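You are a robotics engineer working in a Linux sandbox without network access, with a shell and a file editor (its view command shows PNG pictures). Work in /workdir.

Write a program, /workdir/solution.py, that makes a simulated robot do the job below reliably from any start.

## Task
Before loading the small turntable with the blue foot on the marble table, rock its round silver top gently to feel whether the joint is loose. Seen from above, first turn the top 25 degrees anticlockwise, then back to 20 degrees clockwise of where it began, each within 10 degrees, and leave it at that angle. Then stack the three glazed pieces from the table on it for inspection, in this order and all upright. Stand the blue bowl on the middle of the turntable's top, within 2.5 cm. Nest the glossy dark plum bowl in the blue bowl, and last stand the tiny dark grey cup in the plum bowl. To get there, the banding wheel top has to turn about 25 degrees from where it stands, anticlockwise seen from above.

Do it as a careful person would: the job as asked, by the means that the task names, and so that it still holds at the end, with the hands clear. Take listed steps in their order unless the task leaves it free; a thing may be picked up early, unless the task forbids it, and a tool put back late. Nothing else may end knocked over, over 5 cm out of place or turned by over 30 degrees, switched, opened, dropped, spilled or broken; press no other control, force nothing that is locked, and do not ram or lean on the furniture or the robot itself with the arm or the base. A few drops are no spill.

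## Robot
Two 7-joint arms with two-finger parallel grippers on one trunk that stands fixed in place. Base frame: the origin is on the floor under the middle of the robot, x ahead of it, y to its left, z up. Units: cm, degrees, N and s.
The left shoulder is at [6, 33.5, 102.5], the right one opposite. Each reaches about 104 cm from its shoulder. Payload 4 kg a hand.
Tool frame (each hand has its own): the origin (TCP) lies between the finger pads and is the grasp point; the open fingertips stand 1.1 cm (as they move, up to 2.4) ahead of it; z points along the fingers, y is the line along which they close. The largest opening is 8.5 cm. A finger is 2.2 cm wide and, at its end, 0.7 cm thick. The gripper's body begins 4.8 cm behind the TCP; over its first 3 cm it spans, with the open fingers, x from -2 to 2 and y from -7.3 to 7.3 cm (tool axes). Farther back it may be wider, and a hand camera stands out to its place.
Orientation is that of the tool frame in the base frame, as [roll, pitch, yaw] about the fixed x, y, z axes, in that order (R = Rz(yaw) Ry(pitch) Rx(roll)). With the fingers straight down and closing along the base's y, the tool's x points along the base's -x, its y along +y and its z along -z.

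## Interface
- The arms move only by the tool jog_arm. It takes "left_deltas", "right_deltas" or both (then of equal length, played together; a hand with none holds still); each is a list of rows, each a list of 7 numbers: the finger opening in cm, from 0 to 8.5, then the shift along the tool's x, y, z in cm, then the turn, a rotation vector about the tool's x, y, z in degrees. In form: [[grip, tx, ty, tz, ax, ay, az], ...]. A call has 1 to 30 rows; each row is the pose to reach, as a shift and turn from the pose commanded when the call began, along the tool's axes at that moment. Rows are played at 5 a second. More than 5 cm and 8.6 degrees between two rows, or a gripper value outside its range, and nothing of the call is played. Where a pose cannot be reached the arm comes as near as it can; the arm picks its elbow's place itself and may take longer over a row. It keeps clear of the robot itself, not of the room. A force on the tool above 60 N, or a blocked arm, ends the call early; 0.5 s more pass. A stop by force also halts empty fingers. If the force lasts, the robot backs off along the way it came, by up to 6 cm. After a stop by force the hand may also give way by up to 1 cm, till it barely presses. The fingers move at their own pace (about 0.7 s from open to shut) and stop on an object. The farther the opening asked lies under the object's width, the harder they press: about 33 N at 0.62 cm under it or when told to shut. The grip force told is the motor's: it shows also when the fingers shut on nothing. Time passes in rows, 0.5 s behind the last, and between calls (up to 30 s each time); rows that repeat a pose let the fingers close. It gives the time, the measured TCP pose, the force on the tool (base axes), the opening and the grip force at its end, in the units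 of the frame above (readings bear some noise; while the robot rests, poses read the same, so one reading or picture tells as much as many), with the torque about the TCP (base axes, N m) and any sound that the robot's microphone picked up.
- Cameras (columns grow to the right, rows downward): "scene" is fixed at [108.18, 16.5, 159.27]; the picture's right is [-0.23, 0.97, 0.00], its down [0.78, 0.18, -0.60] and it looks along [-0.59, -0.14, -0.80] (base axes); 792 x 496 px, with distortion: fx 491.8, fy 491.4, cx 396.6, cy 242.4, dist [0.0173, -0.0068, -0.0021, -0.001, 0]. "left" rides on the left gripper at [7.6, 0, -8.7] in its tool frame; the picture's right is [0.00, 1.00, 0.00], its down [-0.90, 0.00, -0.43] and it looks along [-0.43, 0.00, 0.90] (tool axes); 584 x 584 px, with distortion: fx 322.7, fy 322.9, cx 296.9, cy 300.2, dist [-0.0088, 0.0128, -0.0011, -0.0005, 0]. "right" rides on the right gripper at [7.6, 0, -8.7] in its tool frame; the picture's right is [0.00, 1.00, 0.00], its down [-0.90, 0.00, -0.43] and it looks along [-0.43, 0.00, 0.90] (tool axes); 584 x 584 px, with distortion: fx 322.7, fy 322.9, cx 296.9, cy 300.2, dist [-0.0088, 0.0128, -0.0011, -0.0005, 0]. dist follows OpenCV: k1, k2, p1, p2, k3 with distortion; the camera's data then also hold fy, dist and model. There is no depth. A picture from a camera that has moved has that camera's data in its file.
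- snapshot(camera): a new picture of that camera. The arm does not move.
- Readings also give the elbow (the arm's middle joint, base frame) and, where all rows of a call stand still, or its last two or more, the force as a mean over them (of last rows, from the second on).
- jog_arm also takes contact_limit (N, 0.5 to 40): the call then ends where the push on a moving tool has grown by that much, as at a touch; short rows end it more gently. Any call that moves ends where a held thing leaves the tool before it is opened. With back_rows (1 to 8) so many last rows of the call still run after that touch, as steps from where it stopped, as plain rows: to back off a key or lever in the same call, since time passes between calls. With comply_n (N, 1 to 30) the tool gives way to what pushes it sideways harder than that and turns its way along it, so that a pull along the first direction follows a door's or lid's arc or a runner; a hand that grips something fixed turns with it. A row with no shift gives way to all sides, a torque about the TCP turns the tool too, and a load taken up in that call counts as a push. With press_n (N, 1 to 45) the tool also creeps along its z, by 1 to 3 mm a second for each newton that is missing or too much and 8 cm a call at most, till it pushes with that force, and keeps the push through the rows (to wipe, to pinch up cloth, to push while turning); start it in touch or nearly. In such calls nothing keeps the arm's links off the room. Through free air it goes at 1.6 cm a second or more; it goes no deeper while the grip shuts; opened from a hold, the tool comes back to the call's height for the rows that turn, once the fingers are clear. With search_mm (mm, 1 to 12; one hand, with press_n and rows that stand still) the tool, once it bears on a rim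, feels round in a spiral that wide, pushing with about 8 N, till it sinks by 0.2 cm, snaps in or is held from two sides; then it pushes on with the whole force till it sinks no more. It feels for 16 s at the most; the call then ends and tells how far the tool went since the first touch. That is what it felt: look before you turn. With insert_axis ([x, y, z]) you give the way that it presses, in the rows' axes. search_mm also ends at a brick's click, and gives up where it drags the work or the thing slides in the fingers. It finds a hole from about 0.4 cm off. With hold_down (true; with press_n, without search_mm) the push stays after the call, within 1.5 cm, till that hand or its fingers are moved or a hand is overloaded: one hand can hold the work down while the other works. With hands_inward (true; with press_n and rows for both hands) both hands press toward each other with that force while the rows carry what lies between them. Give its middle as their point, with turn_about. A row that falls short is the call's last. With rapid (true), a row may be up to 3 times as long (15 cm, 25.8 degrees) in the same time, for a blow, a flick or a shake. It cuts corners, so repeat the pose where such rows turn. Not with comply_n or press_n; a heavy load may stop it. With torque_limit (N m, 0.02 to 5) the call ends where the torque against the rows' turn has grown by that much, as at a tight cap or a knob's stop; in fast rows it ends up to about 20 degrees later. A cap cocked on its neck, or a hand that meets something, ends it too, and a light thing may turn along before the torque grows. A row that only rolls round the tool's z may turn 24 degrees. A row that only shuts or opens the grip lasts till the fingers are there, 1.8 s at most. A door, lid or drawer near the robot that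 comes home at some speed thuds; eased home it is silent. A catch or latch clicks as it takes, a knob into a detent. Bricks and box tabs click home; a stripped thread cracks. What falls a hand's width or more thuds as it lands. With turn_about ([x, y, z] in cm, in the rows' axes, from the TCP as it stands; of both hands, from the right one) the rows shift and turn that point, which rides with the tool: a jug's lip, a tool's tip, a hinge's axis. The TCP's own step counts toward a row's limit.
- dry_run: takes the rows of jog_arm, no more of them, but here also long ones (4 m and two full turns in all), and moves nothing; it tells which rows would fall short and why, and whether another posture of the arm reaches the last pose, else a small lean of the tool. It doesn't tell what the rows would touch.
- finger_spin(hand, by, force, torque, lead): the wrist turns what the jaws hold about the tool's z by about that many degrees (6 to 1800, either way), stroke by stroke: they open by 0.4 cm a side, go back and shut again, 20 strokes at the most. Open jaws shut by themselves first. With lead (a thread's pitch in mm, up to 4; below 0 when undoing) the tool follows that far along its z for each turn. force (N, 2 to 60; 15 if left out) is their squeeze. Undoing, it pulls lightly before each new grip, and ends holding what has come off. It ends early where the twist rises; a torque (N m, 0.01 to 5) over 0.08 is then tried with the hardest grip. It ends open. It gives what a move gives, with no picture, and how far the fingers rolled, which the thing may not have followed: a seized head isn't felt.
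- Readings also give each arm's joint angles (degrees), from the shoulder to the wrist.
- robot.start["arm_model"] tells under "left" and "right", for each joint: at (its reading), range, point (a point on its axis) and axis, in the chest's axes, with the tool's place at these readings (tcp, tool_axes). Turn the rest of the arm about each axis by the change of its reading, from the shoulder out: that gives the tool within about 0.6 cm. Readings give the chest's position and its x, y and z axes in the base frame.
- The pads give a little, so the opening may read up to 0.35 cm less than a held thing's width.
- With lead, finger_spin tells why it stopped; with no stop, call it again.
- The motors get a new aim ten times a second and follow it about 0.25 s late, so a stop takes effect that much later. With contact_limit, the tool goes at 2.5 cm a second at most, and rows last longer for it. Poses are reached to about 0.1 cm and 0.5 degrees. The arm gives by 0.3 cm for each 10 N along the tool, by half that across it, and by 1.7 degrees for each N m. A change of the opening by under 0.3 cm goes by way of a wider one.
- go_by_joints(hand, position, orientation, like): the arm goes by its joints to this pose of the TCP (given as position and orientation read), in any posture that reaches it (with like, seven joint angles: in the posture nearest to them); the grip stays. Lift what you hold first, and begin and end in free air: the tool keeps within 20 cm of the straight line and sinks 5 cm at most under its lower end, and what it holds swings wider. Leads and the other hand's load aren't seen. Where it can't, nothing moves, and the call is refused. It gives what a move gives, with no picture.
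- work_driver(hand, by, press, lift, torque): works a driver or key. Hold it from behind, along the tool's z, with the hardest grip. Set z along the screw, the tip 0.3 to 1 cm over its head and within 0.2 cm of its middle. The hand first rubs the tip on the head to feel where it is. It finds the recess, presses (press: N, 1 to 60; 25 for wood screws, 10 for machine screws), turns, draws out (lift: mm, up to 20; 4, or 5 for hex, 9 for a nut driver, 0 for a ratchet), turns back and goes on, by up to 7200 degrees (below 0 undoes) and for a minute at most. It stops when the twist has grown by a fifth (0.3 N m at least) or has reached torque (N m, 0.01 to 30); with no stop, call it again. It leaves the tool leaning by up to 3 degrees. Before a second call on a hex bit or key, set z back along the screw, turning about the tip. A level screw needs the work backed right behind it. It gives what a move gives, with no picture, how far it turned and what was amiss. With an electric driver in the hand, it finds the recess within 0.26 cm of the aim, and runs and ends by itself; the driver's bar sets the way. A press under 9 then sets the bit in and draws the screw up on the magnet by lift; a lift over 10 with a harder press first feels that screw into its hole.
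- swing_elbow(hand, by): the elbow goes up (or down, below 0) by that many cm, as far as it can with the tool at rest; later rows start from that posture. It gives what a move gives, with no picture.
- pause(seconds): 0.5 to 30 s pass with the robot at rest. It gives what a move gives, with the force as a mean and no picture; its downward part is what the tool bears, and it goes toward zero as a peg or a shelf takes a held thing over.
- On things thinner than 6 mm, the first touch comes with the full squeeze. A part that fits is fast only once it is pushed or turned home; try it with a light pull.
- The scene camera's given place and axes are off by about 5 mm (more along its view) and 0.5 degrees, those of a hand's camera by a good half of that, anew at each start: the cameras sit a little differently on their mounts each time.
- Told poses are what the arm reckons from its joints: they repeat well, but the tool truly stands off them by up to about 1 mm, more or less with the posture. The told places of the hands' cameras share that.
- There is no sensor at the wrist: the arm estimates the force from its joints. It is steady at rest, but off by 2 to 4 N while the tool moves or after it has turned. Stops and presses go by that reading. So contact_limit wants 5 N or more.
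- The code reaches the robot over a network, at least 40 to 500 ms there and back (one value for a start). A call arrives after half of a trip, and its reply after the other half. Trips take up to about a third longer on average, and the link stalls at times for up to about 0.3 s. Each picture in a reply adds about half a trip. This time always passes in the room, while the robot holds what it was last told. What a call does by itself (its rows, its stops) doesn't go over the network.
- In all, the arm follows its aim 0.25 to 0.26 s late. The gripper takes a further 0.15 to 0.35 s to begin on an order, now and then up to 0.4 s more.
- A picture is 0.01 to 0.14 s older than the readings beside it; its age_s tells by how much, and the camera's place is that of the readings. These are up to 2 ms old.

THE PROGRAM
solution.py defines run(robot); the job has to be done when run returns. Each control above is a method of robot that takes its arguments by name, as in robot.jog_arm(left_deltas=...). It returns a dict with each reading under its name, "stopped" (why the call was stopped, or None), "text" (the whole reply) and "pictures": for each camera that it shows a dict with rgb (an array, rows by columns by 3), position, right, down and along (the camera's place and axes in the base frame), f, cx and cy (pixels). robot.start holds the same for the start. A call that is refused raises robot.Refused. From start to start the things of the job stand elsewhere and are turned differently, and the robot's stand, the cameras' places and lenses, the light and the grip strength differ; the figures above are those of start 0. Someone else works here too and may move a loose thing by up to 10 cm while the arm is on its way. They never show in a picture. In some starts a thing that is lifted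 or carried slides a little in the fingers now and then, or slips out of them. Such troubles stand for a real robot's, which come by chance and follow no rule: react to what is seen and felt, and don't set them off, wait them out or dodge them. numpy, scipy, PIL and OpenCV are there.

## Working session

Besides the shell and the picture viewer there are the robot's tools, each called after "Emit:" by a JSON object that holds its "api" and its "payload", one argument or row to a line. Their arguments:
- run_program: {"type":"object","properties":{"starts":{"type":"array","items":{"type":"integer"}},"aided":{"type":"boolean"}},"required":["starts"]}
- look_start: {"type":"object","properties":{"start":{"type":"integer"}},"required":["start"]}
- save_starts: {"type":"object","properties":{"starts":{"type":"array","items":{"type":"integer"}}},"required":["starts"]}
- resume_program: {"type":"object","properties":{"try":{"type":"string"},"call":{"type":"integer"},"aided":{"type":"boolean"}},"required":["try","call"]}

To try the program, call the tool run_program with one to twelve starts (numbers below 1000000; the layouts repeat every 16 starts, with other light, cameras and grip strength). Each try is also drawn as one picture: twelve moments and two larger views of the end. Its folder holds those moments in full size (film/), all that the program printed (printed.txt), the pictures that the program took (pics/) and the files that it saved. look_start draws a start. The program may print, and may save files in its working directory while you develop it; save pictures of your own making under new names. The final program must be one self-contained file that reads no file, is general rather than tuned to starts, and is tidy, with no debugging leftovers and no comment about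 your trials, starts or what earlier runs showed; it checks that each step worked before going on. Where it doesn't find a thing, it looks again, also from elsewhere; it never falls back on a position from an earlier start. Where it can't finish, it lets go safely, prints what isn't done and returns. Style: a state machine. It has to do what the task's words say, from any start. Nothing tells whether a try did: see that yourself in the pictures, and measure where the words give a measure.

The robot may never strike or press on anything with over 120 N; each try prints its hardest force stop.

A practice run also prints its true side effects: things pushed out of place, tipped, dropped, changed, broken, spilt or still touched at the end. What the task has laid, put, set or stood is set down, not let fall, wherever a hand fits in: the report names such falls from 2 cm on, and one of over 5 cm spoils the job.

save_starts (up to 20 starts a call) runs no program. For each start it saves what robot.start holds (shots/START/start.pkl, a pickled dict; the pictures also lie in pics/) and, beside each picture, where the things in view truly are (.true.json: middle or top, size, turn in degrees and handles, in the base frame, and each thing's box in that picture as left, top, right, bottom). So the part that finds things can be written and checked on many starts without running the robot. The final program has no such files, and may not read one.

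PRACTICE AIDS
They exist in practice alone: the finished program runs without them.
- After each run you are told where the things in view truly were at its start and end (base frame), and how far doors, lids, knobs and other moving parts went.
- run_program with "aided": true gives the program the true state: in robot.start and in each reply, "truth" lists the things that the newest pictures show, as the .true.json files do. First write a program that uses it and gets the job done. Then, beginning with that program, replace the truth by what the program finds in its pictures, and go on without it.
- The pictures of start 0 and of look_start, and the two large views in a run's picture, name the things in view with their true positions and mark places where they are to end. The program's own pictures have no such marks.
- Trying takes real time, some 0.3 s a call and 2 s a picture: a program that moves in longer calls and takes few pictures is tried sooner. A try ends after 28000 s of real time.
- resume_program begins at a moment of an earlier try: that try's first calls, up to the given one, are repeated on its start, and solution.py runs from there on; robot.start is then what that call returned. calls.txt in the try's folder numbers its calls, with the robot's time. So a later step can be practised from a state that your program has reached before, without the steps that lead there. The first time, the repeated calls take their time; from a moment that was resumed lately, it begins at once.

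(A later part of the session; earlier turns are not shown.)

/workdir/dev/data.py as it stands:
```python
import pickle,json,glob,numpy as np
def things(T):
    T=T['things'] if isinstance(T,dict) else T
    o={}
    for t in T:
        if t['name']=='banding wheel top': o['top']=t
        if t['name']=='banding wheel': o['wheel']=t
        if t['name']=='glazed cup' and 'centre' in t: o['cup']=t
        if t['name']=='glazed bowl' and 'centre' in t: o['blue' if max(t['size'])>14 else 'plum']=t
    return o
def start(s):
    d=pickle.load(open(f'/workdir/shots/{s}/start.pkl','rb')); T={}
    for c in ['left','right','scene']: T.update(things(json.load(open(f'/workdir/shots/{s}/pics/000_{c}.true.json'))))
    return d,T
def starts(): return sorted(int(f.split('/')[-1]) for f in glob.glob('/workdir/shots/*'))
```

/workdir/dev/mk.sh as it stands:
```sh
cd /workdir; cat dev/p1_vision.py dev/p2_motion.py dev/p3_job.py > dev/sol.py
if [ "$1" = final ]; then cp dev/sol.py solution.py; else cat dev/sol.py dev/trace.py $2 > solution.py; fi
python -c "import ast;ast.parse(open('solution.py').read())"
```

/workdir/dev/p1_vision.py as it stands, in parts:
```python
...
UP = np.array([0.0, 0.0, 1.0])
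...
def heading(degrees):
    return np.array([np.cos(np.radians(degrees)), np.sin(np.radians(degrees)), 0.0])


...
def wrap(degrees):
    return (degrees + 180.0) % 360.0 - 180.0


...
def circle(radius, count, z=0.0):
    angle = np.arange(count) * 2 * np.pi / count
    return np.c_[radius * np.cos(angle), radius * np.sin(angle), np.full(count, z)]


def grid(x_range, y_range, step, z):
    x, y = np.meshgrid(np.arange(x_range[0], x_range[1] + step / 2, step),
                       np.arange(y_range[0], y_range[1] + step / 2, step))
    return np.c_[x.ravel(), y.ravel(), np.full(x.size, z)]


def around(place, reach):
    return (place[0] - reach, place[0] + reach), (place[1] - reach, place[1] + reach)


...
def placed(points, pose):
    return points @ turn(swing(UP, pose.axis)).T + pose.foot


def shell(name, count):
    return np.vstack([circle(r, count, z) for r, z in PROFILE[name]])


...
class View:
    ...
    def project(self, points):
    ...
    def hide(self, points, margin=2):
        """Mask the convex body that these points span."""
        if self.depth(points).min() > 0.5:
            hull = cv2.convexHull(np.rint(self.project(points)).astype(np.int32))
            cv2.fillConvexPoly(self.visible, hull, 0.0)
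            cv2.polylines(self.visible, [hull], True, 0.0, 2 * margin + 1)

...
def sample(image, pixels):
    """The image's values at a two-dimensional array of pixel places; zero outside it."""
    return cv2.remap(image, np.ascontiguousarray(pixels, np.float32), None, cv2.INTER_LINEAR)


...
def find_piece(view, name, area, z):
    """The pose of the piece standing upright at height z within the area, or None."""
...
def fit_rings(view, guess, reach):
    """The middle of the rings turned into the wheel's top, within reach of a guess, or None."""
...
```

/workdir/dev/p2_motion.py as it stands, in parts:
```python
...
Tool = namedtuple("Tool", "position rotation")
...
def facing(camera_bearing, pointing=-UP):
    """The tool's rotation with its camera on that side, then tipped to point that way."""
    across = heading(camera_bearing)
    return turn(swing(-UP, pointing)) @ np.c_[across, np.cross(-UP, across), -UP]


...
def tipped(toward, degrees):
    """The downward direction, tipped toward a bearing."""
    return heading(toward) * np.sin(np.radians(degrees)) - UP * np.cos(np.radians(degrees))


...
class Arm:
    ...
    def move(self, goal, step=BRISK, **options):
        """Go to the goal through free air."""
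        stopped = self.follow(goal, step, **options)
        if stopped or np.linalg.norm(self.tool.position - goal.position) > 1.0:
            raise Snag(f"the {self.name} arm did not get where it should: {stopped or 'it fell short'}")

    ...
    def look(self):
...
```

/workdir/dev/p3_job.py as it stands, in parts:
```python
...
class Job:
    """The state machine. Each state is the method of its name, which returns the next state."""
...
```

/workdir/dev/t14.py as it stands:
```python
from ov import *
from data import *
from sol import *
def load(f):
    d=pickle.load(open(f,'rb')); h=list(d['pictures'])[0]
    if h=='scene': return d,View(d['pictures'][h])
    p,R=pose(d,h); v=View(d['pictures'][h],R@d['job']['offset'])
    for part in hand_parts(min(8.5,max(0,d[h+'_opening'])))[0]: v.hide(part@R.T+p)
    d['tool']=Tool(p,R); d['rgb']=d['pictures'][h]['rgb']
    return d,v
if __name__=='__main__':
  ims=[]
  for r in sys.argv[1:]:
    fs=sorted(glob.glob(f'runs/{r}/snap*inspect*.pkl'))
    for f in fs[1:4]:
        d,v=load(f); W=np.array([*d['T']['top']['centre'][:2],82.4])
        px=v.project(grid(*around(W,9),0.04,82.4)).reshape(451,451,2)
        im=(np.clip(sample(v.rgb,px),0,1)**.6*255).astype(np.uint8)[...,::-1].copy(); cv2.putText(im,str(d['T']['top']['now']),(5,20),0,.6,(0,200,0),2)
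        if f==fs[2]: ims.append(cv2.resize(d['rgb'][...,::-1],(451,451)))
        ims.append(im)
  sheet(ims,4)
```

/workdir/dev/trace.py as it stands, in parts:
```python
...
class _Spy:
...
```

View /workdir/v/m.png

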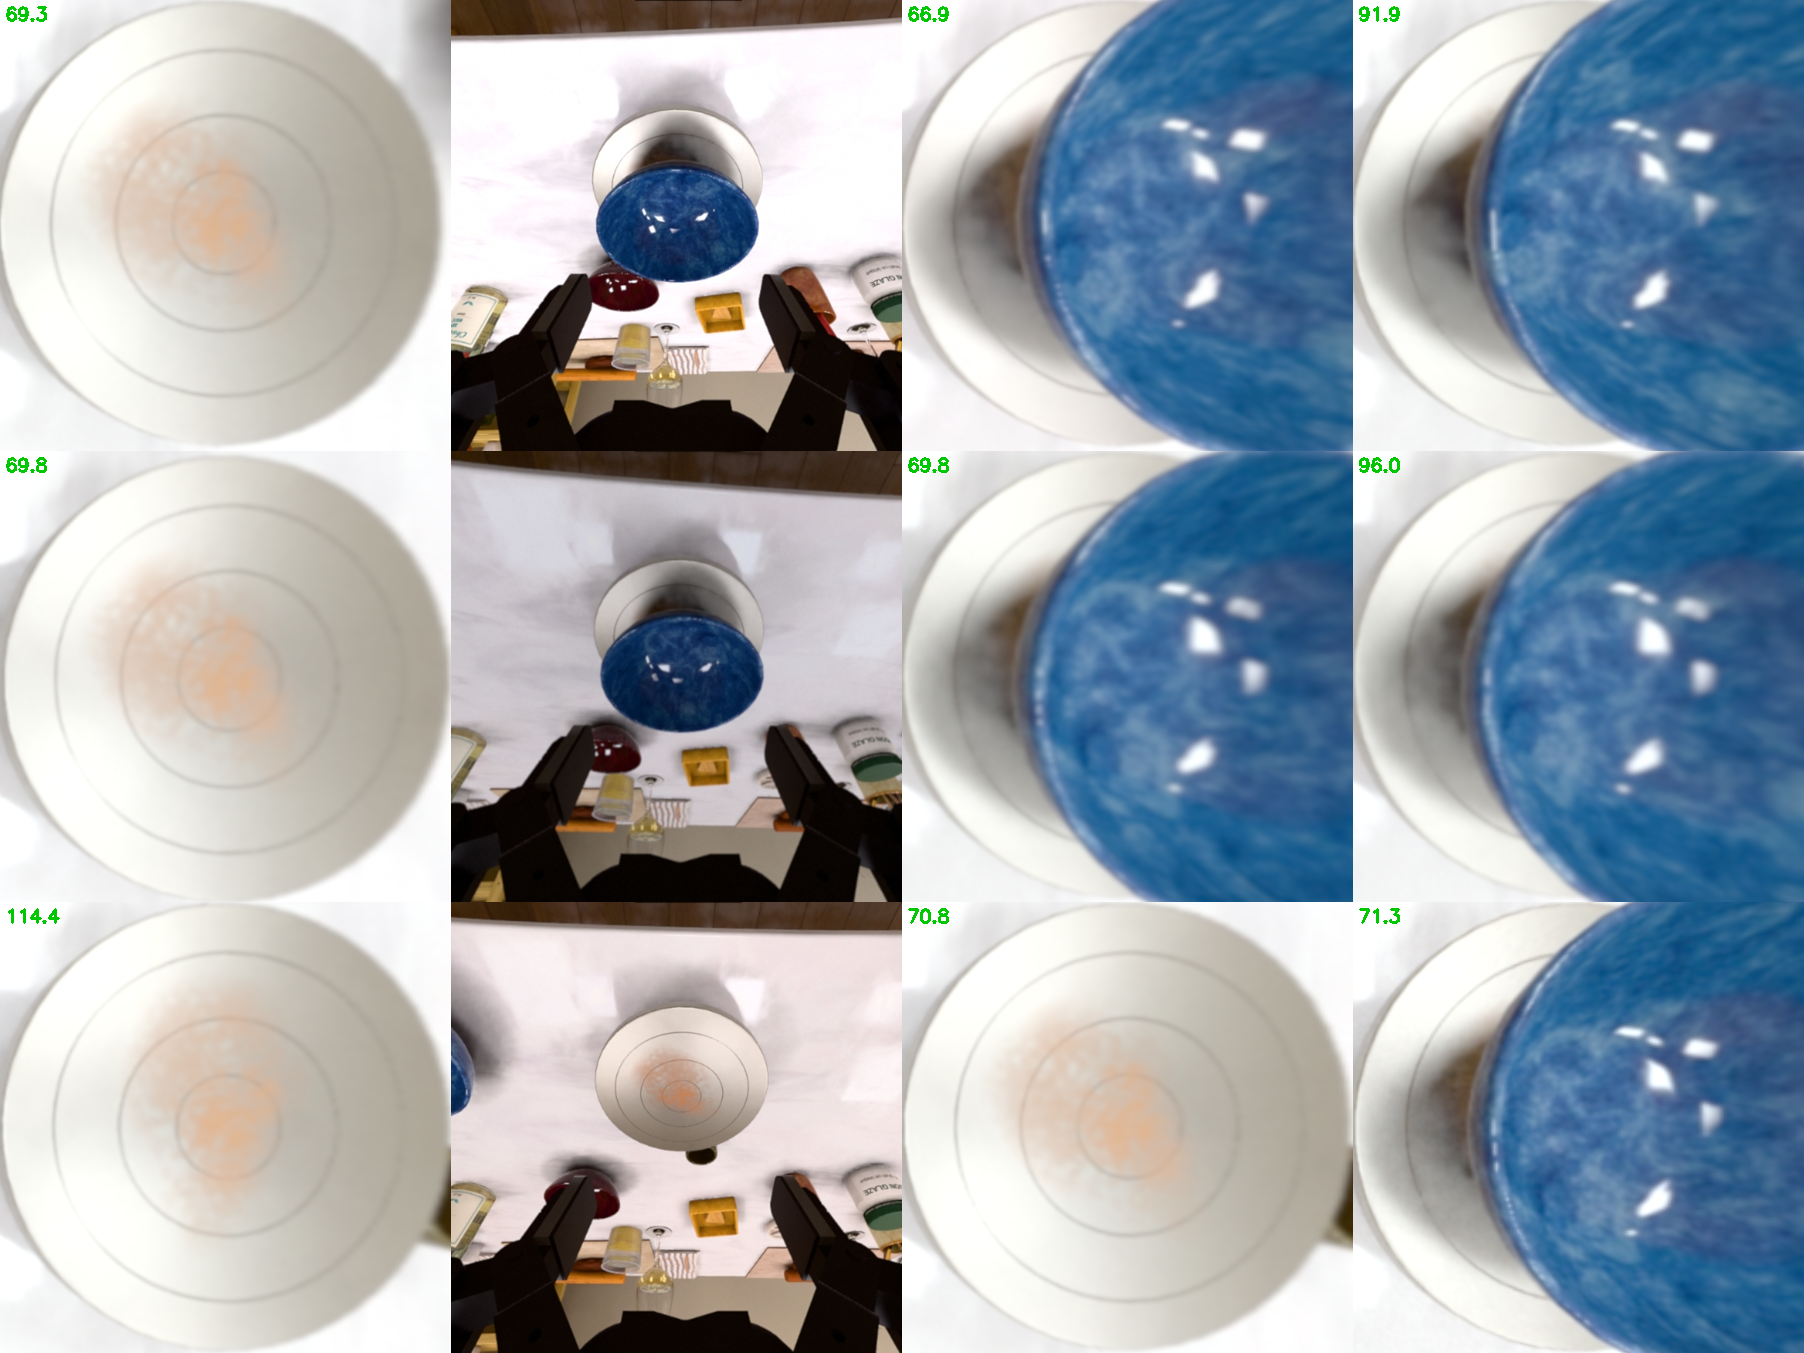

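```bash
cd /workdir && python - <<'EOF'
import re,glob
for f in sorted(glob.glob('runs/004*/printed.txt')):
    o=''; by=py=None
    for l in open(f):
        m=re.search(r'blue=\(\[.*?\], (\S+),',l); by=m.group(1) if m else by
        m=re.search(r'plum=\(\[.*?\], (\S+),',l); py=m.group(1) if m else py
        m=re.match(r'(blue-low|blue-out|plum-low|plum-out|cup-out).*W=(\S+)',l)
        if m: o+=f' | {m.group(1)} W{m.group(2)} b{by} p{py}'
    print(f[5:15],o)
EOF
cat > dev/t15.py <<'EOF'
from t14 import *
RAD=np.arange(1.0,6.3,0.05)
def rs(view,middle,s1,s2,mode):
    size=321
    px=view.project(grid(*around(middle,8.0),0.05,middle[2])).reshape(size,size,2)
    r,g,b=cv2.split(sample(view.rgb,px)); known=(sample(view.visible,px)>.99).astype(np.float32)
    w=np.log((r+.05)/(b+.05)) if mode==0 else -np.log(b+.05)
    polar=np.array([circle(x,360)[:,:2] for x in RAD])/0.05+size//2
    k=sample(cv2.erode(known,np.ones((5,5))),polar)>.99
    p=sample(cv2.GaussianBlur(w,(0,0),s1/0.05),polar)*k
    from scipy.ndimage import gaussian_filter1d as G
    p=(p-G(p,s2,axis=1,mode='wrap')/(G(k*1.,s2,axis=1,mode='wrap')+1e-6))*k
    return p,k
def st(before,now):
    def overlap(a, b): return np.fft.irfft(RAD @ (np.conj(np.fft.rfft(a, axis=1)) * np.fft.rfft(b, axis=1)))
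    (a, ak), (b, bk) = before, now
    return overlap(a, b) / np.sqrt(np.abs(overlap(a * a, bk) * overlap(ak, b * b)) + 1e-6)
if __name__=='__main__':
  ims=[]
  for r in ['007_start0','007_start2','007_start11']:
    fs=sorted(glob.glob(f'runs/{r}/snap*inspect*.pkl'))[:7]; V=[]
    for f in fs:
        d,v=load(f); W=d['job']['wheel']
        p=find_piece(v,'blue',around(W,3),82.4)
        if p: v.hide(placed(shell('blue',36),p),3)
        V.append((v,fit_rings(v,W,1),d['T']['top']['now']-90,p is not None))
    for mode in (0,1):
      for s1,s2 in [(.07,3),(.1,6)]:
        ref=rs(*V[0][:2],s1,s2,mode); o=f'{r} {mode} {s1} {s2}'
        for v,W,t,on in V[1:]:
            if not on: continue
            n=rs(v,W,s1,s2,mode); m=st(ref,n); b=m.argmax(); o+=f' | {t:.0f}: {wrap(b):.0f} {m[b]:.2f} ({m[int(round(t))%360]:.2f})'
        print(o)
EOF
python dev/t15.py
```

```text
004_start2  | blue-low W90.0 b-94.0 p137.0 | blue-out W90.6 b-92.0 p137.0 | plum-low W90.6 b-92.0 p144.0 | plum-out W90.4 b-93.0 p145.0 | cup-out W88.4 b-95.0 p143.0
004_start4  | blue-low W90.0 b-93.0 p43.0 | blue-out W90.7 b-92.0 p43.0 | plum-low W90.7 b-92.0 p39.0 | plum-out W90.6 b-93.0 p39.0 | cup-out W89.7 b-94.0 p38.0
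004_start5  | blue-low W90.0 b-178.0 p56.0 | blue-out W91.9 b-175.0 p56.0 | plum-low W91.9 b-175.0 p57.0 | plum-out W92.1 b-175.0 p56.0 | cup-out W92.1 b-175.0 p56.0
004_start6  | blue-low W90.0 b1.0 p-132.0 | blue-out W82.9 b-7.0 p-132.0 | plum-low W82.9 b-7.0 p-140.0 | plum-out W83.3 b-7.0 p-143.0 | cup-out W83.3 b-7.0 p-143.0
004_start7  | blue-low W90.0 b-77.0 p-5.0 | blue-out W88.9 b-79.0 p-5.0 | plum-low W88.9 b-79.0 p2.0 | plum-out W88.8 b-79.0 p-1.0 | cup-out W88.4 b-79.0 p-2.0
004_start8  | blue-low W90.0 b-105.0 p-41.0 | blue-out W90.1 b-104.0 p-41.0 | plum-low W90.1 b-104.0 p-34.0 | plum-out W89.6 b-105.0 p-35.0 | cup-out W90.2 b-105.0 p-34.0
007_start0 0 0.07 3 | -23: -24 0.45 (0.41) | 2: -19 0.23 (-0.04) | 27: -48 0.26 (-0.09) | 50: -20 0.23 (0.01) | 74: -18 0.30 (-0.05)
007_start0 0 0.1 6 | -23: -23 0.50 (0.50) | 2: -19 0.47 (-0.24) | 27: -20 0.46 (-0.10) | 50: -50 0.46 (-0.04) | 74: -49 0.50 (-0.04)
007_start0 1 0.07 3 | -23: 17 0.28 (-0.14) | 2: 15 0.33 (0.06) | 27: 14 0.36 (-0.04) | 50: 14 0.33 (0.04) | 74: 13 0.32 (-0.06)
007_start0 1 0.1 6 | -23: 13 0.57 (0.03) | 2: 14 0.55 (0.17) | 27: 13 0.58 (-0.12) | 50: 13 0.62 (-0.15) | 74: 13 0.58 (-0.22)
007_start2 0 0.07 3 | -20: -47 0.35 (0.20) | 6: -9 0.22 (0.07) | 30: -24 0.32 (0.00) | 54: -23 0.32 (-0.10) | 54: -168 0.28 (0.08)
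007_start2 0 0.1 6 | -20: -49 0.60 (0.48) | 6: -48 0.51 (-0.15) | 30: -48 0.56 (0.09) | 54: -49 0.66 (-0.03) | 54: -41 0.39 (-0.00)
007_start2 1 0.07 3 | -20: -26 0.25 (-0.03) | 6: 15 0.29 (0.10) | 30: 14 0.34 (-0.10) | 54: 13 0.40 (-0.24) | 54: -45 0.24 (0.07)
007_start2 1 0.1 6 | -20: -49 0.46 (0.13) | 6: 14 0.50 (0.19) | 30: 13 0.51 (-0.10) | 54: 13 0.58 (-0.23) | 54: -8 0.44 (0.02)
007_start11 0 0.07 3 | -19: 158 0.21 (0.15) | -19: -50 0.29 (0.16) | -19: -20 0.57 (0.35) | -10: -11 0.48 (0.34)
007_start11 0 0.1 6 | -19: -51 0.48 (0.42) | -19: -68 0.26 (-0.04) | -19: -20 0.43 (0.32) | -10: -12 0.47 (0.34)
007_start11 1 0.07 3 | -19: -16 0.27 (-0.14) | -19: -50 0.26 (0.06) | -19: -160 0.21 (-0.02) | -10: -57 0.30 (0.05)
007_start11 1 0.1 6 | -19: 16 0.41 (0.15) | -19: -11 0.41 (0.09) | -19: 134 0.29 (-0.03) | -10: -55 0.34 (0.07)
```

```bash
cd /workdir && ls runs/007_start{0,2,11}/*inspect-blue* ; sed -n 37,41p runs/007_start2/calls.txt | cut -c1-120
cat > dev/e4.py <<'EOF'
def run(robot):
    j = Job(_Spy(robot)); _J[:] = [j, 'x']; j.arm=a=j.arms[1]; a.look()
    j.wheel=W=np.array([*_T['top']['centre'][:2],82.4])
    for b,D,H,t in [(205,19,16,25),(205,22,14,30),(205,17,12,42),(205,23,10,35),(185,20,13,35)]:
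        R=facing(b,tipped(b+180,t)); cam=W+D*heading(b)+UP*H
        _J[1]=f'{b}_{D}_{H}'
        a.move(Tool(cam-R@[7.6,0,-8.7],R)); a.look()
EOF
bash dev/mk.sh dev dev/e4.py
```

```text
runs/007_start0/snap007_right_inspect-blue.pkl
runs/007_start0/snap017_right_inspect-blue.pkl
runs/007_start0/snap039_right_inspect-blue.pkl
runs/007_start11/snap007_left_inspect-blue.pkl
runs/007_start11/snap016_left_inspect-blue.pkl
runs/007_start11/snap024_left_inspect-blue.pkl
runs/007_start11/snap048_right_inspect-blue.pkl
runs/007_start2/snap007_left_inspect-blue.pkl
runs/007_start2/snap017_left_inspect-blue.pkl
runs/007_start2/snap041_right_inspect-blue.pkl
37 73.5 s jog_arm
38 76.1 s jog_arm
39 77.4 s jog_arm
40 79.4 s jog_arm
41 79.7 s snapshot
```

Emit:
{"api": "resume_program", "payload": {
  "try": "007_start2",
  "call": 39,
  "aided": true
}}

```text
start 2: the program ran to its end; ended at 89 s after 11 calls; force stops 0; side effects: none; picture: runs/008_start2/film.png
truly, at the start (base frame, cm): banding wheel top middle [50.0, 1.0, 81.7], turned to 90.0 degrees (shut 0.0, open 360.0); glazed bowl middle [62.0, -30.2, 79.1], turned -91.0 degrees; banding wheel plate top [50.0, 1.0, 82.4], turned 180.0 degrees; glazed bowl middle [77.2, -11.1, 78.8], turned 137.0 degrees; glazed bowl top [62.0, -30.2, 76.6], turned -91.0 degrees; glazed cup middle [53.9, 40.4, 78.3], turned -14.0 degrees; plum bowl top [77.2, -11.1, 76.6], turned 137.0 degrees; stirring stick middle [72.9, 22.0, 85.3], turned -177.0 degrees; glaze brush middle [72.1, 23.0, 85.4], turned -174.0 degrees; glaze jar lid middle [73.0, 37.0, 84.4], turned -90.0 degrees; calliper leg middle [47.9, -39.7, 76.6], turned to 0.0 degrees (shut 0.0, open 60.0); calliper wing nut middle [40.5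, -42.0, 77.4], turned to 0.0 degrees (shut 0.0, open 180.0); banding wheel middle [50.0, 1.0, 78.1], turned 90.0 degrees; brush beaker middle [75.0, 23.0, 80.8], turned -180.0 degrees; glaze jar middle [73.0, 37.0, 80.4], turned -90.0 degrees; wooden callipers middle [49.3, -43.8, 76.9], turned -180.0 degrees
truly, at the end (base frame, cm): banding wheel top middle [50.0, 1.0, 81.7], turned to 69.8 degrees (shut 0.0, open 360.0); glazed bowl middle [49.9, 1.3, 85.6], turned -77.0 degrees; banding wheel plate top [50.0, 1.0, 82.4], turned 160.0 degrees; glazed bowl middle [77.2, -11.1, 78.8], turned 137.0 degrees; glazed bowl top [49.9, 1.3, 83.0], turned -77.0 degrees; glazed cup middle [53.9, 40.4, 78.3], turned -14.0 degrees; plum bowl top [77.2, -11.1, 76.6], turned 137.0 degrees; banding wheel middle [50.0, 1.0, 78.1], turned 90.0 degrees; stirring stick middle [72.9, 22.0, 85.3], turned -177.0 degrees; glaze brush middle [72.1, 23.0, 85.4], turned -174.0 degrees; glaze jar lid middle [73.0, 37.0, 84.4], turned -90.0 degrees; brush beaker middle [75.0, 23.0, 80.8], turned -180.0 degrees; calliper leg middle [47.9, -39.7, 76.6], turned to 0.0 degrees (shut 0.0, open 60.0); calliper wing nut middle [40.5, -42.0, 77.4], turned to 0.0 degrees (shut 0.0, open 180.0); glaze jar middle [73.0, 37.0, 80.4], turned -90.0 degrees
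truly, parts that move: banding wheel top turns from 0 (shut) to 360 (open) degrees: 90 at the start, 69.7 to 114.4 on the way, 69.8 at the end; calliper leg turns from 0 (shut) to 60 (open) degrees: 0 at the start, 0 to 0 on the way, 0 at the end; calliper wing nut turns from 0 (shut) to 180 (open) degrees: 0 at the start, 0 to 0 on the way, 0 at the end
```

```bash
cd /workdir; cat dev/p1_vision.py
```

```text
"""Rock the banding wheel, then stack the blue bowl, the plum bowl and the cup on it.

Units are cm, degrees and N. Places are in the base frame unless told otherwise.
The file has four parts: shapes, seeing, moving, and the job's state machine.
"""
from collections import Counter, namedtuple
from enum import Enum, auto
from functools import lru_cache
from itertools import product

import cv2
import numpy as np
from scipy.spatial.transform import Rotation

# ---------------------------------------------------------------- shapes

UP = np.array([0.0, 0.0, 1.0])
TABLE_Z = 76.0
WORK_AREA = ((30.0, 102.0), (-58.0, 64.0))

WHEEL_RADIUS, WHEEL_HEIGHT = 8.8, 6.4
WHEEL_RINGS = (4.2, 6.8)

# Outer profiles, as (radius, height over the foot).
BOWL = np.array([(3.0, 0.0), (4.6, 1.4), (5.8, 2.7), (6.65, 4.3), (7.15, 6.1), (7.0, 6.3)])
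PROFILE = {
    "blue": BOWL,
    "plum": BOWL * 0.9,
    "cup": np.array([(1.7, 0.0), (2.15, 0.7), (2.33, 1.8), (2.3, 4.45), (2.2, 4.6)]),
}
PIECES = ("blue", "plum", "cup")
FLOOR = 0.6
WALL = 0.42

Pose = namedtuple("Pose", "foot axis")


def unit(vector):
    return vector / max(np.linalg.norm(vector), 1e-9)


def flat(vector):
    return np.array([vector[0], vector[1], 0.0])


def span(a, b):
    """Distance between two places, seen from above."""
    return float(np.hypot(a[0] - b[0], a[1] - b[1]))


def heading(degrees):
    return np.array([np.cos(np.radians(degrees)), np.sin(np.radians(degrees)), 0.0])


def bearing(vector):
    return float(np.degrees(np.arctan2(vector[1], vector[0])))


def wrap(degrees):
    return (degrees + 180.0) % 360.0 - 180.0


def turn(vector):
    return Rotation.from_rotvec(vector, degrees=True).as_matrix()


def swing(a, b):
    """The shortest rotation vector that takes direction a to direction b."""
    normal = np.cross(a, b)
    return unit(normal) * np.degrees(np.arctan2(np.linalg.norm(normal), a @ b))


def lean(axis):
    return float(np.degrees(np.arccos(np.clip(axis[2], -1.0, 1.0))))


def ramp(value, low, high):
    return np.clip((value - low) / (high - low), 0.0, 1.0)


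def circle(radius, count, z=0.0):
    angle = np.arange(count) * 2 * np.pi / count
    return np.c_[radius * np.cos(angle), radius * np.sin(angle), np.full(count, z)]


def grid(x_range, y_range, step, z):
    x, y = np.meshgrid(np.arange(x_range[0], x_range[1] + step / 2, step),
                       np.arange(y_range[0], y_range[1] + step / 2, step))
    return np.c_[x.ravel(), y.ravel(), np.full(x.size, z)]


def around(place, reach):
    return (place[0] - reach, place[0] + reach), (place[1] - reach, place[1] + reach)


def height(name):
    return PROFILE[name][-1, 1]


def radius(name):
    return PROFILE[name][:, 0].max()


def mouth(name, pose):
    return pose.foot + height(name) * pose.axis


def placed(points, pose):
    return points @ turn(swing(UP, pose.axis)).T + pose.foot


def shell(name, count):
    return np.vstack([circle(r, count, z) for r, z in PROFILE[name]])


def tip_reach(opening):
    """How far the fingertips stand ahead of the TCP; they swing on links."""
    return float(np.sqrt(5.7 ** 2 - (opening / 2 - 0.62) ** 2) - 3.3)


def hand_parts(opening):
    """The hand as eight-cornered blocks in the tool frame: (those ahead of its camera, the rest)."""
    def block(x, y, z, y_back=None):
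        return np.array([(a, b, c) for c, ys in zip(z, (y, y_back or y)) for a in x for b in ys])

    gap, tip = opening / 2, tip_reach(opening)
    finger = [block((-1.1, 1.1), (gap, gap + 0.75), (tip, tip - 3.8)),
              block((-0.9, 0.9), (gap + 0.7, gap + 1.3), (tip - 0.6, tip - 3.8), (gap + 0.7, gap + 1.6)),
              block((-2.0, 2.0), (gap, gap + 3.0), (tip - 3.9, -7.8), (0.3, 5.2 + gap / 2))]
    front = finger + [part * [1, -1, 1] for part in finger]
    front.append(block((-2.0, 2.0), (-3.8, 3.8), (-4.8, -7.8)))
    back = [block((-3.8, 3.8), (-3.8, 3.8), (-7.8, -13.0)),
            block((-6.2, -3.5), (-2.0, 2.0), (-7.8, -13.0)),
            block((6.3, 10.2), (-2.2, 2.2), (-8.0, -13.0)),
            block((3.5, 8.8), (-4.7, 4.7), (-13.0, -18.0)),
            block((-4.4, 4.4), (-4.4, 4.4), (-13.0, -24.0)),
            block((-5.0, 5.0), (-5.0, 5.0), (-24.0, -35.0))]
    return front, back


# ---------------------------------------------------------------- seeing

Fit = namedtuple("Fit", "pose support seen")

# How far a piece may stray from a guess: three shifts and three turns.
ON_A_LEVEL = (3.0, 3.0, 0.0, 0.0, 0.0, 0.0)
IN_A_BOWL = (0.3, 0.3, 0.2, 8.0, 8.0, 0.0)
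PINCHED = (0.8, 0.1, 0.6, 4.0, 4.0, 4.0)
HELD_ACROSS = (0.1, 0.05, 0.8, 0.0, 2.0, 0.0)

SMEAR_RADII = np.arange(1.0, 6.6, 0.1)


class View:
    """A white-balanced picture, its camera, and a mask of what the robot hides in it."""

    def __init__(self, picture, shift=0.0):
        self.place = np.asarray(picture["position"], float) + shift
        self.axes = np.array([picture["right"], picture["down"], picture["along"]], float)
        self.focal = np.array([picture["f"], picture.get("fy", picture["f"])])
        self.middle = np.array([picture["cx"], picture["cy"]])
        self.dist = np.asarray(picture.get("dist", np.zeros(5)), float)
        rgb = cv2.GaussianBlur(np.asarray(picture["rgb"], np.float32), (0, 0), 0.7)
        pixels = rgb[::4, ::4].reshape(-1, 3)
        level = pixels.min(axis=1)
        self.rgb = rgb / np.maximum(np.median(pixels[level >= 0.8 * np.percentile(level, 95)], axis=0), 1)
        self.visible = np.ones(rgb.shape[:2], np.float32)

    def depth(self, points):
        return (points - self.place) @ self.axes[2]

    def project(self, points):
        local = (points - self.place) @ self.axes.T
        xy = np.clip(local[..., :2] / np.maximum(local[..., 2:], 0.3), -8, 8)
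        x, y = np.clip(xy[..., 0], -1.2, 1.2), np.clip(xy[..., 1], -1.2, 1.2)
        k1, k2, p1, p2, k3 = self.dist
        r2 = x * x + y * y
        skew = np.stack([2 * p1 * x * y + p2 * (r2 + 2 * x * x), p1 * (r2 + 2 * y * y) + 2 * p2 * x * y], -1)
        return (xy * (1 + r2 * (k1 + r2 * (k2 + r2 * k3)))[..., None] + skew) * self.focal + self.middle

    def hide(self, points, margin=2):
        """Mask the convex body that these points span."""
        if self.depth(points).min() > 0.5:
            hull = cv2.convexHull(np.rint(self.project(points)).astype(np.int32))
            cv2.fillConvexPoly(self.visible, hull, 0.0)
            cv2.polylines(self.visible, [hull], True, 0.0, 2 * margin + 1)

    def likeness(self, name):
        """For each pixel, from 0 to 1, how much it looks like the named stuff."""
        r, g, b = cv2.split(self.rgb)
        if name == "blue":
            return ramp((b - r) / (b + r + 0.1), 0.06, 0.26) * ramp(b - g, 0.0, 0.03)
        if name == "plum":
            return ramp((r - g) / (r + g + 0.06), 0.12, 0.36) * ramp((g - b) / (abs(r - g) + 0.01), 0.36, 0.18)
        if name == "cup":
            return (ramp(g, 0.42, 0.12) * ramp((g - b + 0.005) / (g + b + 0.03), 0.07, 0.14)
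                    * ramp((r - g) / (r + g + 0.06), 0.36, 0.26) * ramp(r - g, -0.03, -0.005))
        if name == "clay":
            return (ramp((r - b) / (r + b + 0.1), 0.07, 0.13) * ramp(b, 0.25, 0.35)
                    * ramp((r - g) / (abs(r - b) + 0.01), 0.42, 0.52))
        if name == "pale":
            return ramp(b, 0.22, 0.38) * ramp(abs(r - b) / (r + b + 0.1), 0.13, 0.08)
        return ramp(np.maximum(r, b), 0.7, 0.3)

    def tabletop(self):
        """A mask of the table with all that stands on it: the hull of the largest pale patch."""
        pale = (self.likeness("pale") * self.visible > 0.5).astype(np.uint8)
        pale = cv2.morphologyEx(pale, cv2.MORPH_OPEN, np.ones((5, 5), np.uint8))
        patches, _ = cv2.findContours(pale, cv2.RETR_EXTERNAL, cv2.CHAIN_APPROX_SIMPLE)
        mask = np.zeros_like(self.visible)
        if patches:
            cv2.fillConvexPoly(mask, cv2.convexHull(max(patches, key=cv2.contourArea)), 1.0)
        return mask

    def at(self, image, points):
        """The image's values where these points appear."""
        return sample(image, self.project(np.atleast_2d(points))[None])[0]


def sample(image, pixels):
    """The image's values at a two-dimensional array of pixel places; zero outside it."""
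    return cv2.remap(image, np.ascontiguousarray(pixels, np.float32), None, cv2.INTER_LINEAR)


def outline(view, points, count):
    """Evenly spaced points on the outline of a convex body, and their outward normals in the picture."""
    pixels = view.project(points)
    order = cv2.convexHull(pixels.astype(np.float32), returnPoints=False).ravel()
    order = np.append(order, order[0])
    sides = np.diff(pixels[order], axis=0)
    lengths = np.linalg.norm(sides, axis=1) + 1e-9
    ends = np.append(0.0, np.cumsum(lengths))
    at = (np.arange(count) + 0.5) * ends[-1] / count
    side = np.searchsorted(ends, at) - 1
    along = np.stack([np.interp(at, ends, points[order, k]) for k in range(3)], axis=1)
    return along, sides[side, ::-1] * [1, -1] / lengths[side, None]


def find_edges(view, likeness, points, normals, reach):
    """Per outline point: how many pixels outward the stuff ends, whether that is clear, whether in view."""
    steps = np.arange(-reach - 4, reach + 5)
    pixels = view.project(points)[:, None] + steps[None, :, None] * normals[:, None]
    visible = cv2.erode(sample(view.visible, pixels), np.ones((1, 7), np.uint8)) > 0.99
    kernel = np.array([[1, 1, 1, 1, 0, -1, -1, -1, -1]], np.float32) / 4
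    drop = cv2.filter2D(sample(likeness, pixels), -1, kernel, borderType=cv2.BORDER_REPLICATE) * visible
    best = 4 + np.argmax((drop * (1 - 0.3 * abs(steps) / reach))[:, 4:-4], axis=1)
    rows = np.arange(len(points))
    window = best[:, None] + np.arange(-3, 4)
    slope = np.linalg.norm(np.gradient(sample(view.rgb, pixels), axis=1), axis=2)
    weight = slope[rows[:, None], window] ** 3 + 1e-12
    offsets = (weight * steps[window]).sum(axis=1) / weight.sum(axis=1)
    return offsets, drop[rows, best] > 0.3, visible[:, reach + 4]


def robust_step(slopes, offsets, scale, prior, so_far):
    """A Gauss-Newton step that ignores outliers; prior is how far each value may stray from its start."""
    step = np.zeros(len(prior))
    stiffness = 1.0 / (np.square(prior) + 1e-8)
    for _ in range(6):
        trust = 0.1 / (1 + ((offsets - slopes @ step) / scale) ** 2) ** 2
        step = np.linalg.solve(slopes.T @ (slopes * trust[:, None]) + np.diag(stiffness),
                               slopes.T @ (trust * offsets) - stiffness * so_far)
    return step


def fit_outline(view, stuff, model, prior, reach):
    """Fit a model to the edges of the stuff in the picture, from up to reach cm off.

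    model(values) gives outline points, their normals and how they move per unit of each value. The
    result is the values, the share of the visible outline that lies on an edge, and the visible share.
    """
    values = np.zeros(len(prior))
    likeness = view.likeness(stuff)
    for share in (1.0, 1.0, 0.6, 0.4, 0.25, 0.15, 0.1, 0.0, 0.0):
        points, normals, motions = model(values)
        if len(points) < 8:
            return values, 0.0, 0.0
        per_cm = view.focal[0] / max(view.depth(points).mean(), 5.0)
        wide = int(max(5, share * reach * per_cm))
        offsets, clear, visible = find_edges(view, likeness, points, normals, wide)
        slopes = np.stack([((view.project(points + 0.01 * motion) - view.project(points)) * normals).sum(1)
                           for motion in motions], axis=1) / 0.01
        values = values + robust_step(slopes[clear], offsets[clear], 0.5 * wide, prior, values)
    on_edge = clear & visible & (abs(offsets) < max(2.0, 0.14 * per_cm))
    return values, on_edge.sum() / max(visible.sum(), 1), visible.mean()


def fit_piece(view, name, guess, prior=ON_A_LEVEL, pivot=None, frame=np.eye(3), reach=1.5):
    """Refine a piece's pose by its rim; its glossy flank mirrors the table and gives no true edge.

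    prior tells how far the piece may have shifted along the frame's axes and turned about them.
    """
    body = shell(name, 72)
    pivot = mouth(name, guess) if pivot is None else pivot

    def pose_of(values):
        rotation = turn(frame @ values[3:])
        return Pose(pivot + frame @ values[:3] + rotation @ (guess.foot - pivot), rotation @ guess.axis)

    def model(values):
        pose = pose_of(values)
        points, normals = outline(view, placed(body, pose), 140)
        on_rim = (points - mouth(name, pose)) @ pose.axis > -0.4
        points, normals = points[on_rim], normals[on_rim]
        return points, normals, [*frame.T, *(np.radians(np.cross(axis, points - pivot)) for axis in frame.T)]

    values, support, seen = fit_outline(view, name, model, prior, reach)
    return Fit(pose_of(values), support, seen)


def mean_at(view, image, places, pattern):
    """For each place, the image's mean over the visible points of a pattern laid around it."""
    pixels = view.project(places[:, None] + pattern)
    seen = sample(view.visible, pixels).mean(axis=1)
    return sample(image * view.visible, pixels).mean(axis=1) / np.maximum(seen, 0.6)


def peaks(places, scores, least, apart):
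    """Up to five well separated places of the highest scores, the best first."""
    found = []
    while len(found) < 5 and scores.max(initial=0.0) > least:
        found.append(places[np.argmax(scores)])
        scores = scores * (np.linalg.norm(places - found[-1], axis=1) > apart)
    return found


def spot_piece(view, name, area, z):
    """Places at height z where the piece may stand upright: its colour within the mouth, not around it."""
    size, top = radius(name), height(name)
    likeness = view.likeness(name)
    feet = grid(*area, 0.6 if name == "cup" else 1.0, z)
    feet = feet[mean_at(view, likeness, feet, circle(0.5 * size, 5, top)) > 0.3]
    if not len(feet):
        return []
    within = mean_at(view, likeness, feet, np.vstack([circle(0.7 * size, 14, top), circle(0.35 * size, 7, top)]))
    scores = within - mean_at(view, likeness, feet, circle(size + 0.8, 20, top))
    if name == "cup":
        ground = np.maximum.reduce([view.likeness(stuff) for stuff in ("pale", "blue", "plum")])
        scores *= ramp(mean_at(view, ground, feet, circle(size + 1.8, 16)), 0.2, 0.5)
    return peaks(feet, scores, 0.4, size)


def find_piece(view, name, area, z):
    """The pose of the piece standing upright at height z within the area, or None."""
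    for foot in spot_piece(view, name, area, z):
        fit = fit_piece(view, name, Pose(foot, UP), reach=0.8 if name == "cup" else 2.0)
        if fit.support > 0.6 and fit.seen > 0.4:
            return fit.pose
    return None


def fit_rings(view, guess, reach):
    """The middle of the rings turned into the wheel's top, within reach of a guess, or None."""
    grey = np.log(view.rgb[..., 0] + 0.1)
    lines = ramp(cv2.morphologyEx(grey, cv2.MORPH_BLACKHAT, np.ones((5, 5), np.uint8)), 0.005, 0.05)
    lines *= cv2.erode(view.rgb.min(axis=2), np.ones((3, 3), np.uint8)) > 0.15
    rings = np.vstack([circle(r, int(12 * r)) for r in WHEEL_RINGS])
    places = grid(*around(guess, reach), 0.12, guess[2])
    response = mean_at(view, lines, places, rings)
    if response.max() - np.median(response) < 0.12:
        return None
    places = grid(*around(places[np.argmax(response)], 0.2), 0.025, guess[2])
    return places[np.argmax(mean_at(view, cv2.GaussianBlur(lines, (0, 0), 1.0), places, rings))]


def spot_wheel(view, area, z):
    """Places at height z where the wheel's top may be: a smear of clay amid a pale disc."""
    places = grid(*area, 1.0, z)
    smear = mean_at(view, view.likeness("clay"), places, np.vstack([circle(0.7, 5), circle(1.8, 9)]))
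    disc = mean_at(view, view.likeness("pale"), places, circle(7.2, 20))
    return peaks(places, smear * disc ** 2, 0.1, WHEEL_RADIUS)


def find_wheel(view, area, z):
    """The middle of the bare wheel's top within the area, or None."""
    for place in spot_wheel(view, area, z):
        middle = fit_rings(view, place, 3.0)
        if middle is not None:
            return middle
    return None


def read_smear(view, middle):
    """The grain of the clay smear and where it is in view, each by radius and by bearing in degrees."""
    size = 161
    pixels = view.project(grid(*around(middle, 8.0), 0.1, middle[2])).reshape(size, size, 2)
    red, _, blue = cv2.split(sample(view.rgb, pixels))
    known = (sample(view.visible, pixels) > 0.99).astype(np.float32)
    warmth = np.log((red + 0.05) / (blue + 0.05)) * known

    def smoothed(width):
        return cv2.GaussianBlur(warmth, (0, 0), width) / (cv2.GaussianBlur(known, (0, 0), width) + 1e-6)

    polar = np.array([circle(r, 360)[:, :2] for r in SMEAR_RADII]) / 0.1 + size // 2
    known_polar = sample(known, polar) > 0.99
    return sample(smoothed(1.0) - smoothed(7.0), polar) * known_polar, known_polar


def smear_turn(before, now):
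    """How far the smear has turned anticlockwise between two readings, or None where that is not clear."""
    def overlap(a, b):
        spectrum = np.conj(np.fft.rfft(a, axis=1)) * np.fft.rfft(b, axis=1)
        return np.fft.irfft(SMEAR_RADII @ spectrum)

    (a, a_known), (b, b_known) = before, now
    match = overlap(a, b) / np.sqrt(np.abs(overlap(a * a, b_known) * overlap(a_known, b * b)) + 1e-3)
    best = int(np.argmax(match))
    rival = match[abs(wrap(np.arange(360) - best)) > 12].max()
    return wrap(best) if match[best] > max(0.3, 1.25 * rival) else None


def camera_offset(view, position, rotation, opening):
    """Where a hand camera truly sits against its told place (tool axes), judged by its fingertips."""
    gap, tip = opening / 2, tip_reach(opening)
    edge = [(0.75 + x, tip - 0.3 + z) for x, z, _ in circle(0.3, 12)[:4]] + [(1.05, tip - 3.7)]
    pad = np.array([(side * x, y, z) for (x, z), y, side in product(edge, (gap, gap + 0.73), (1, -1))])

    def model(offset):
        parts = [outline(view, (pad * [1, side, 1] - offset) @ rotation.T + position, 110) for side in (1, -1)]
        points, normals = (np.concatenate(part) for part in zip(*parts))
        local = (points - position) @ rotation + offset
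        free = (local[:, 2] > tip - 0.6) | ((local[:, 0] < -0.9) & (local[:, 2] > tip - 2.8))
        return points[free], normals[free], list(-rotation.T)

    offset, support, _ = fit_outline(view, "dark", model, [0.4, 0.4, 0.4], 0.7)
    return offset, support
```

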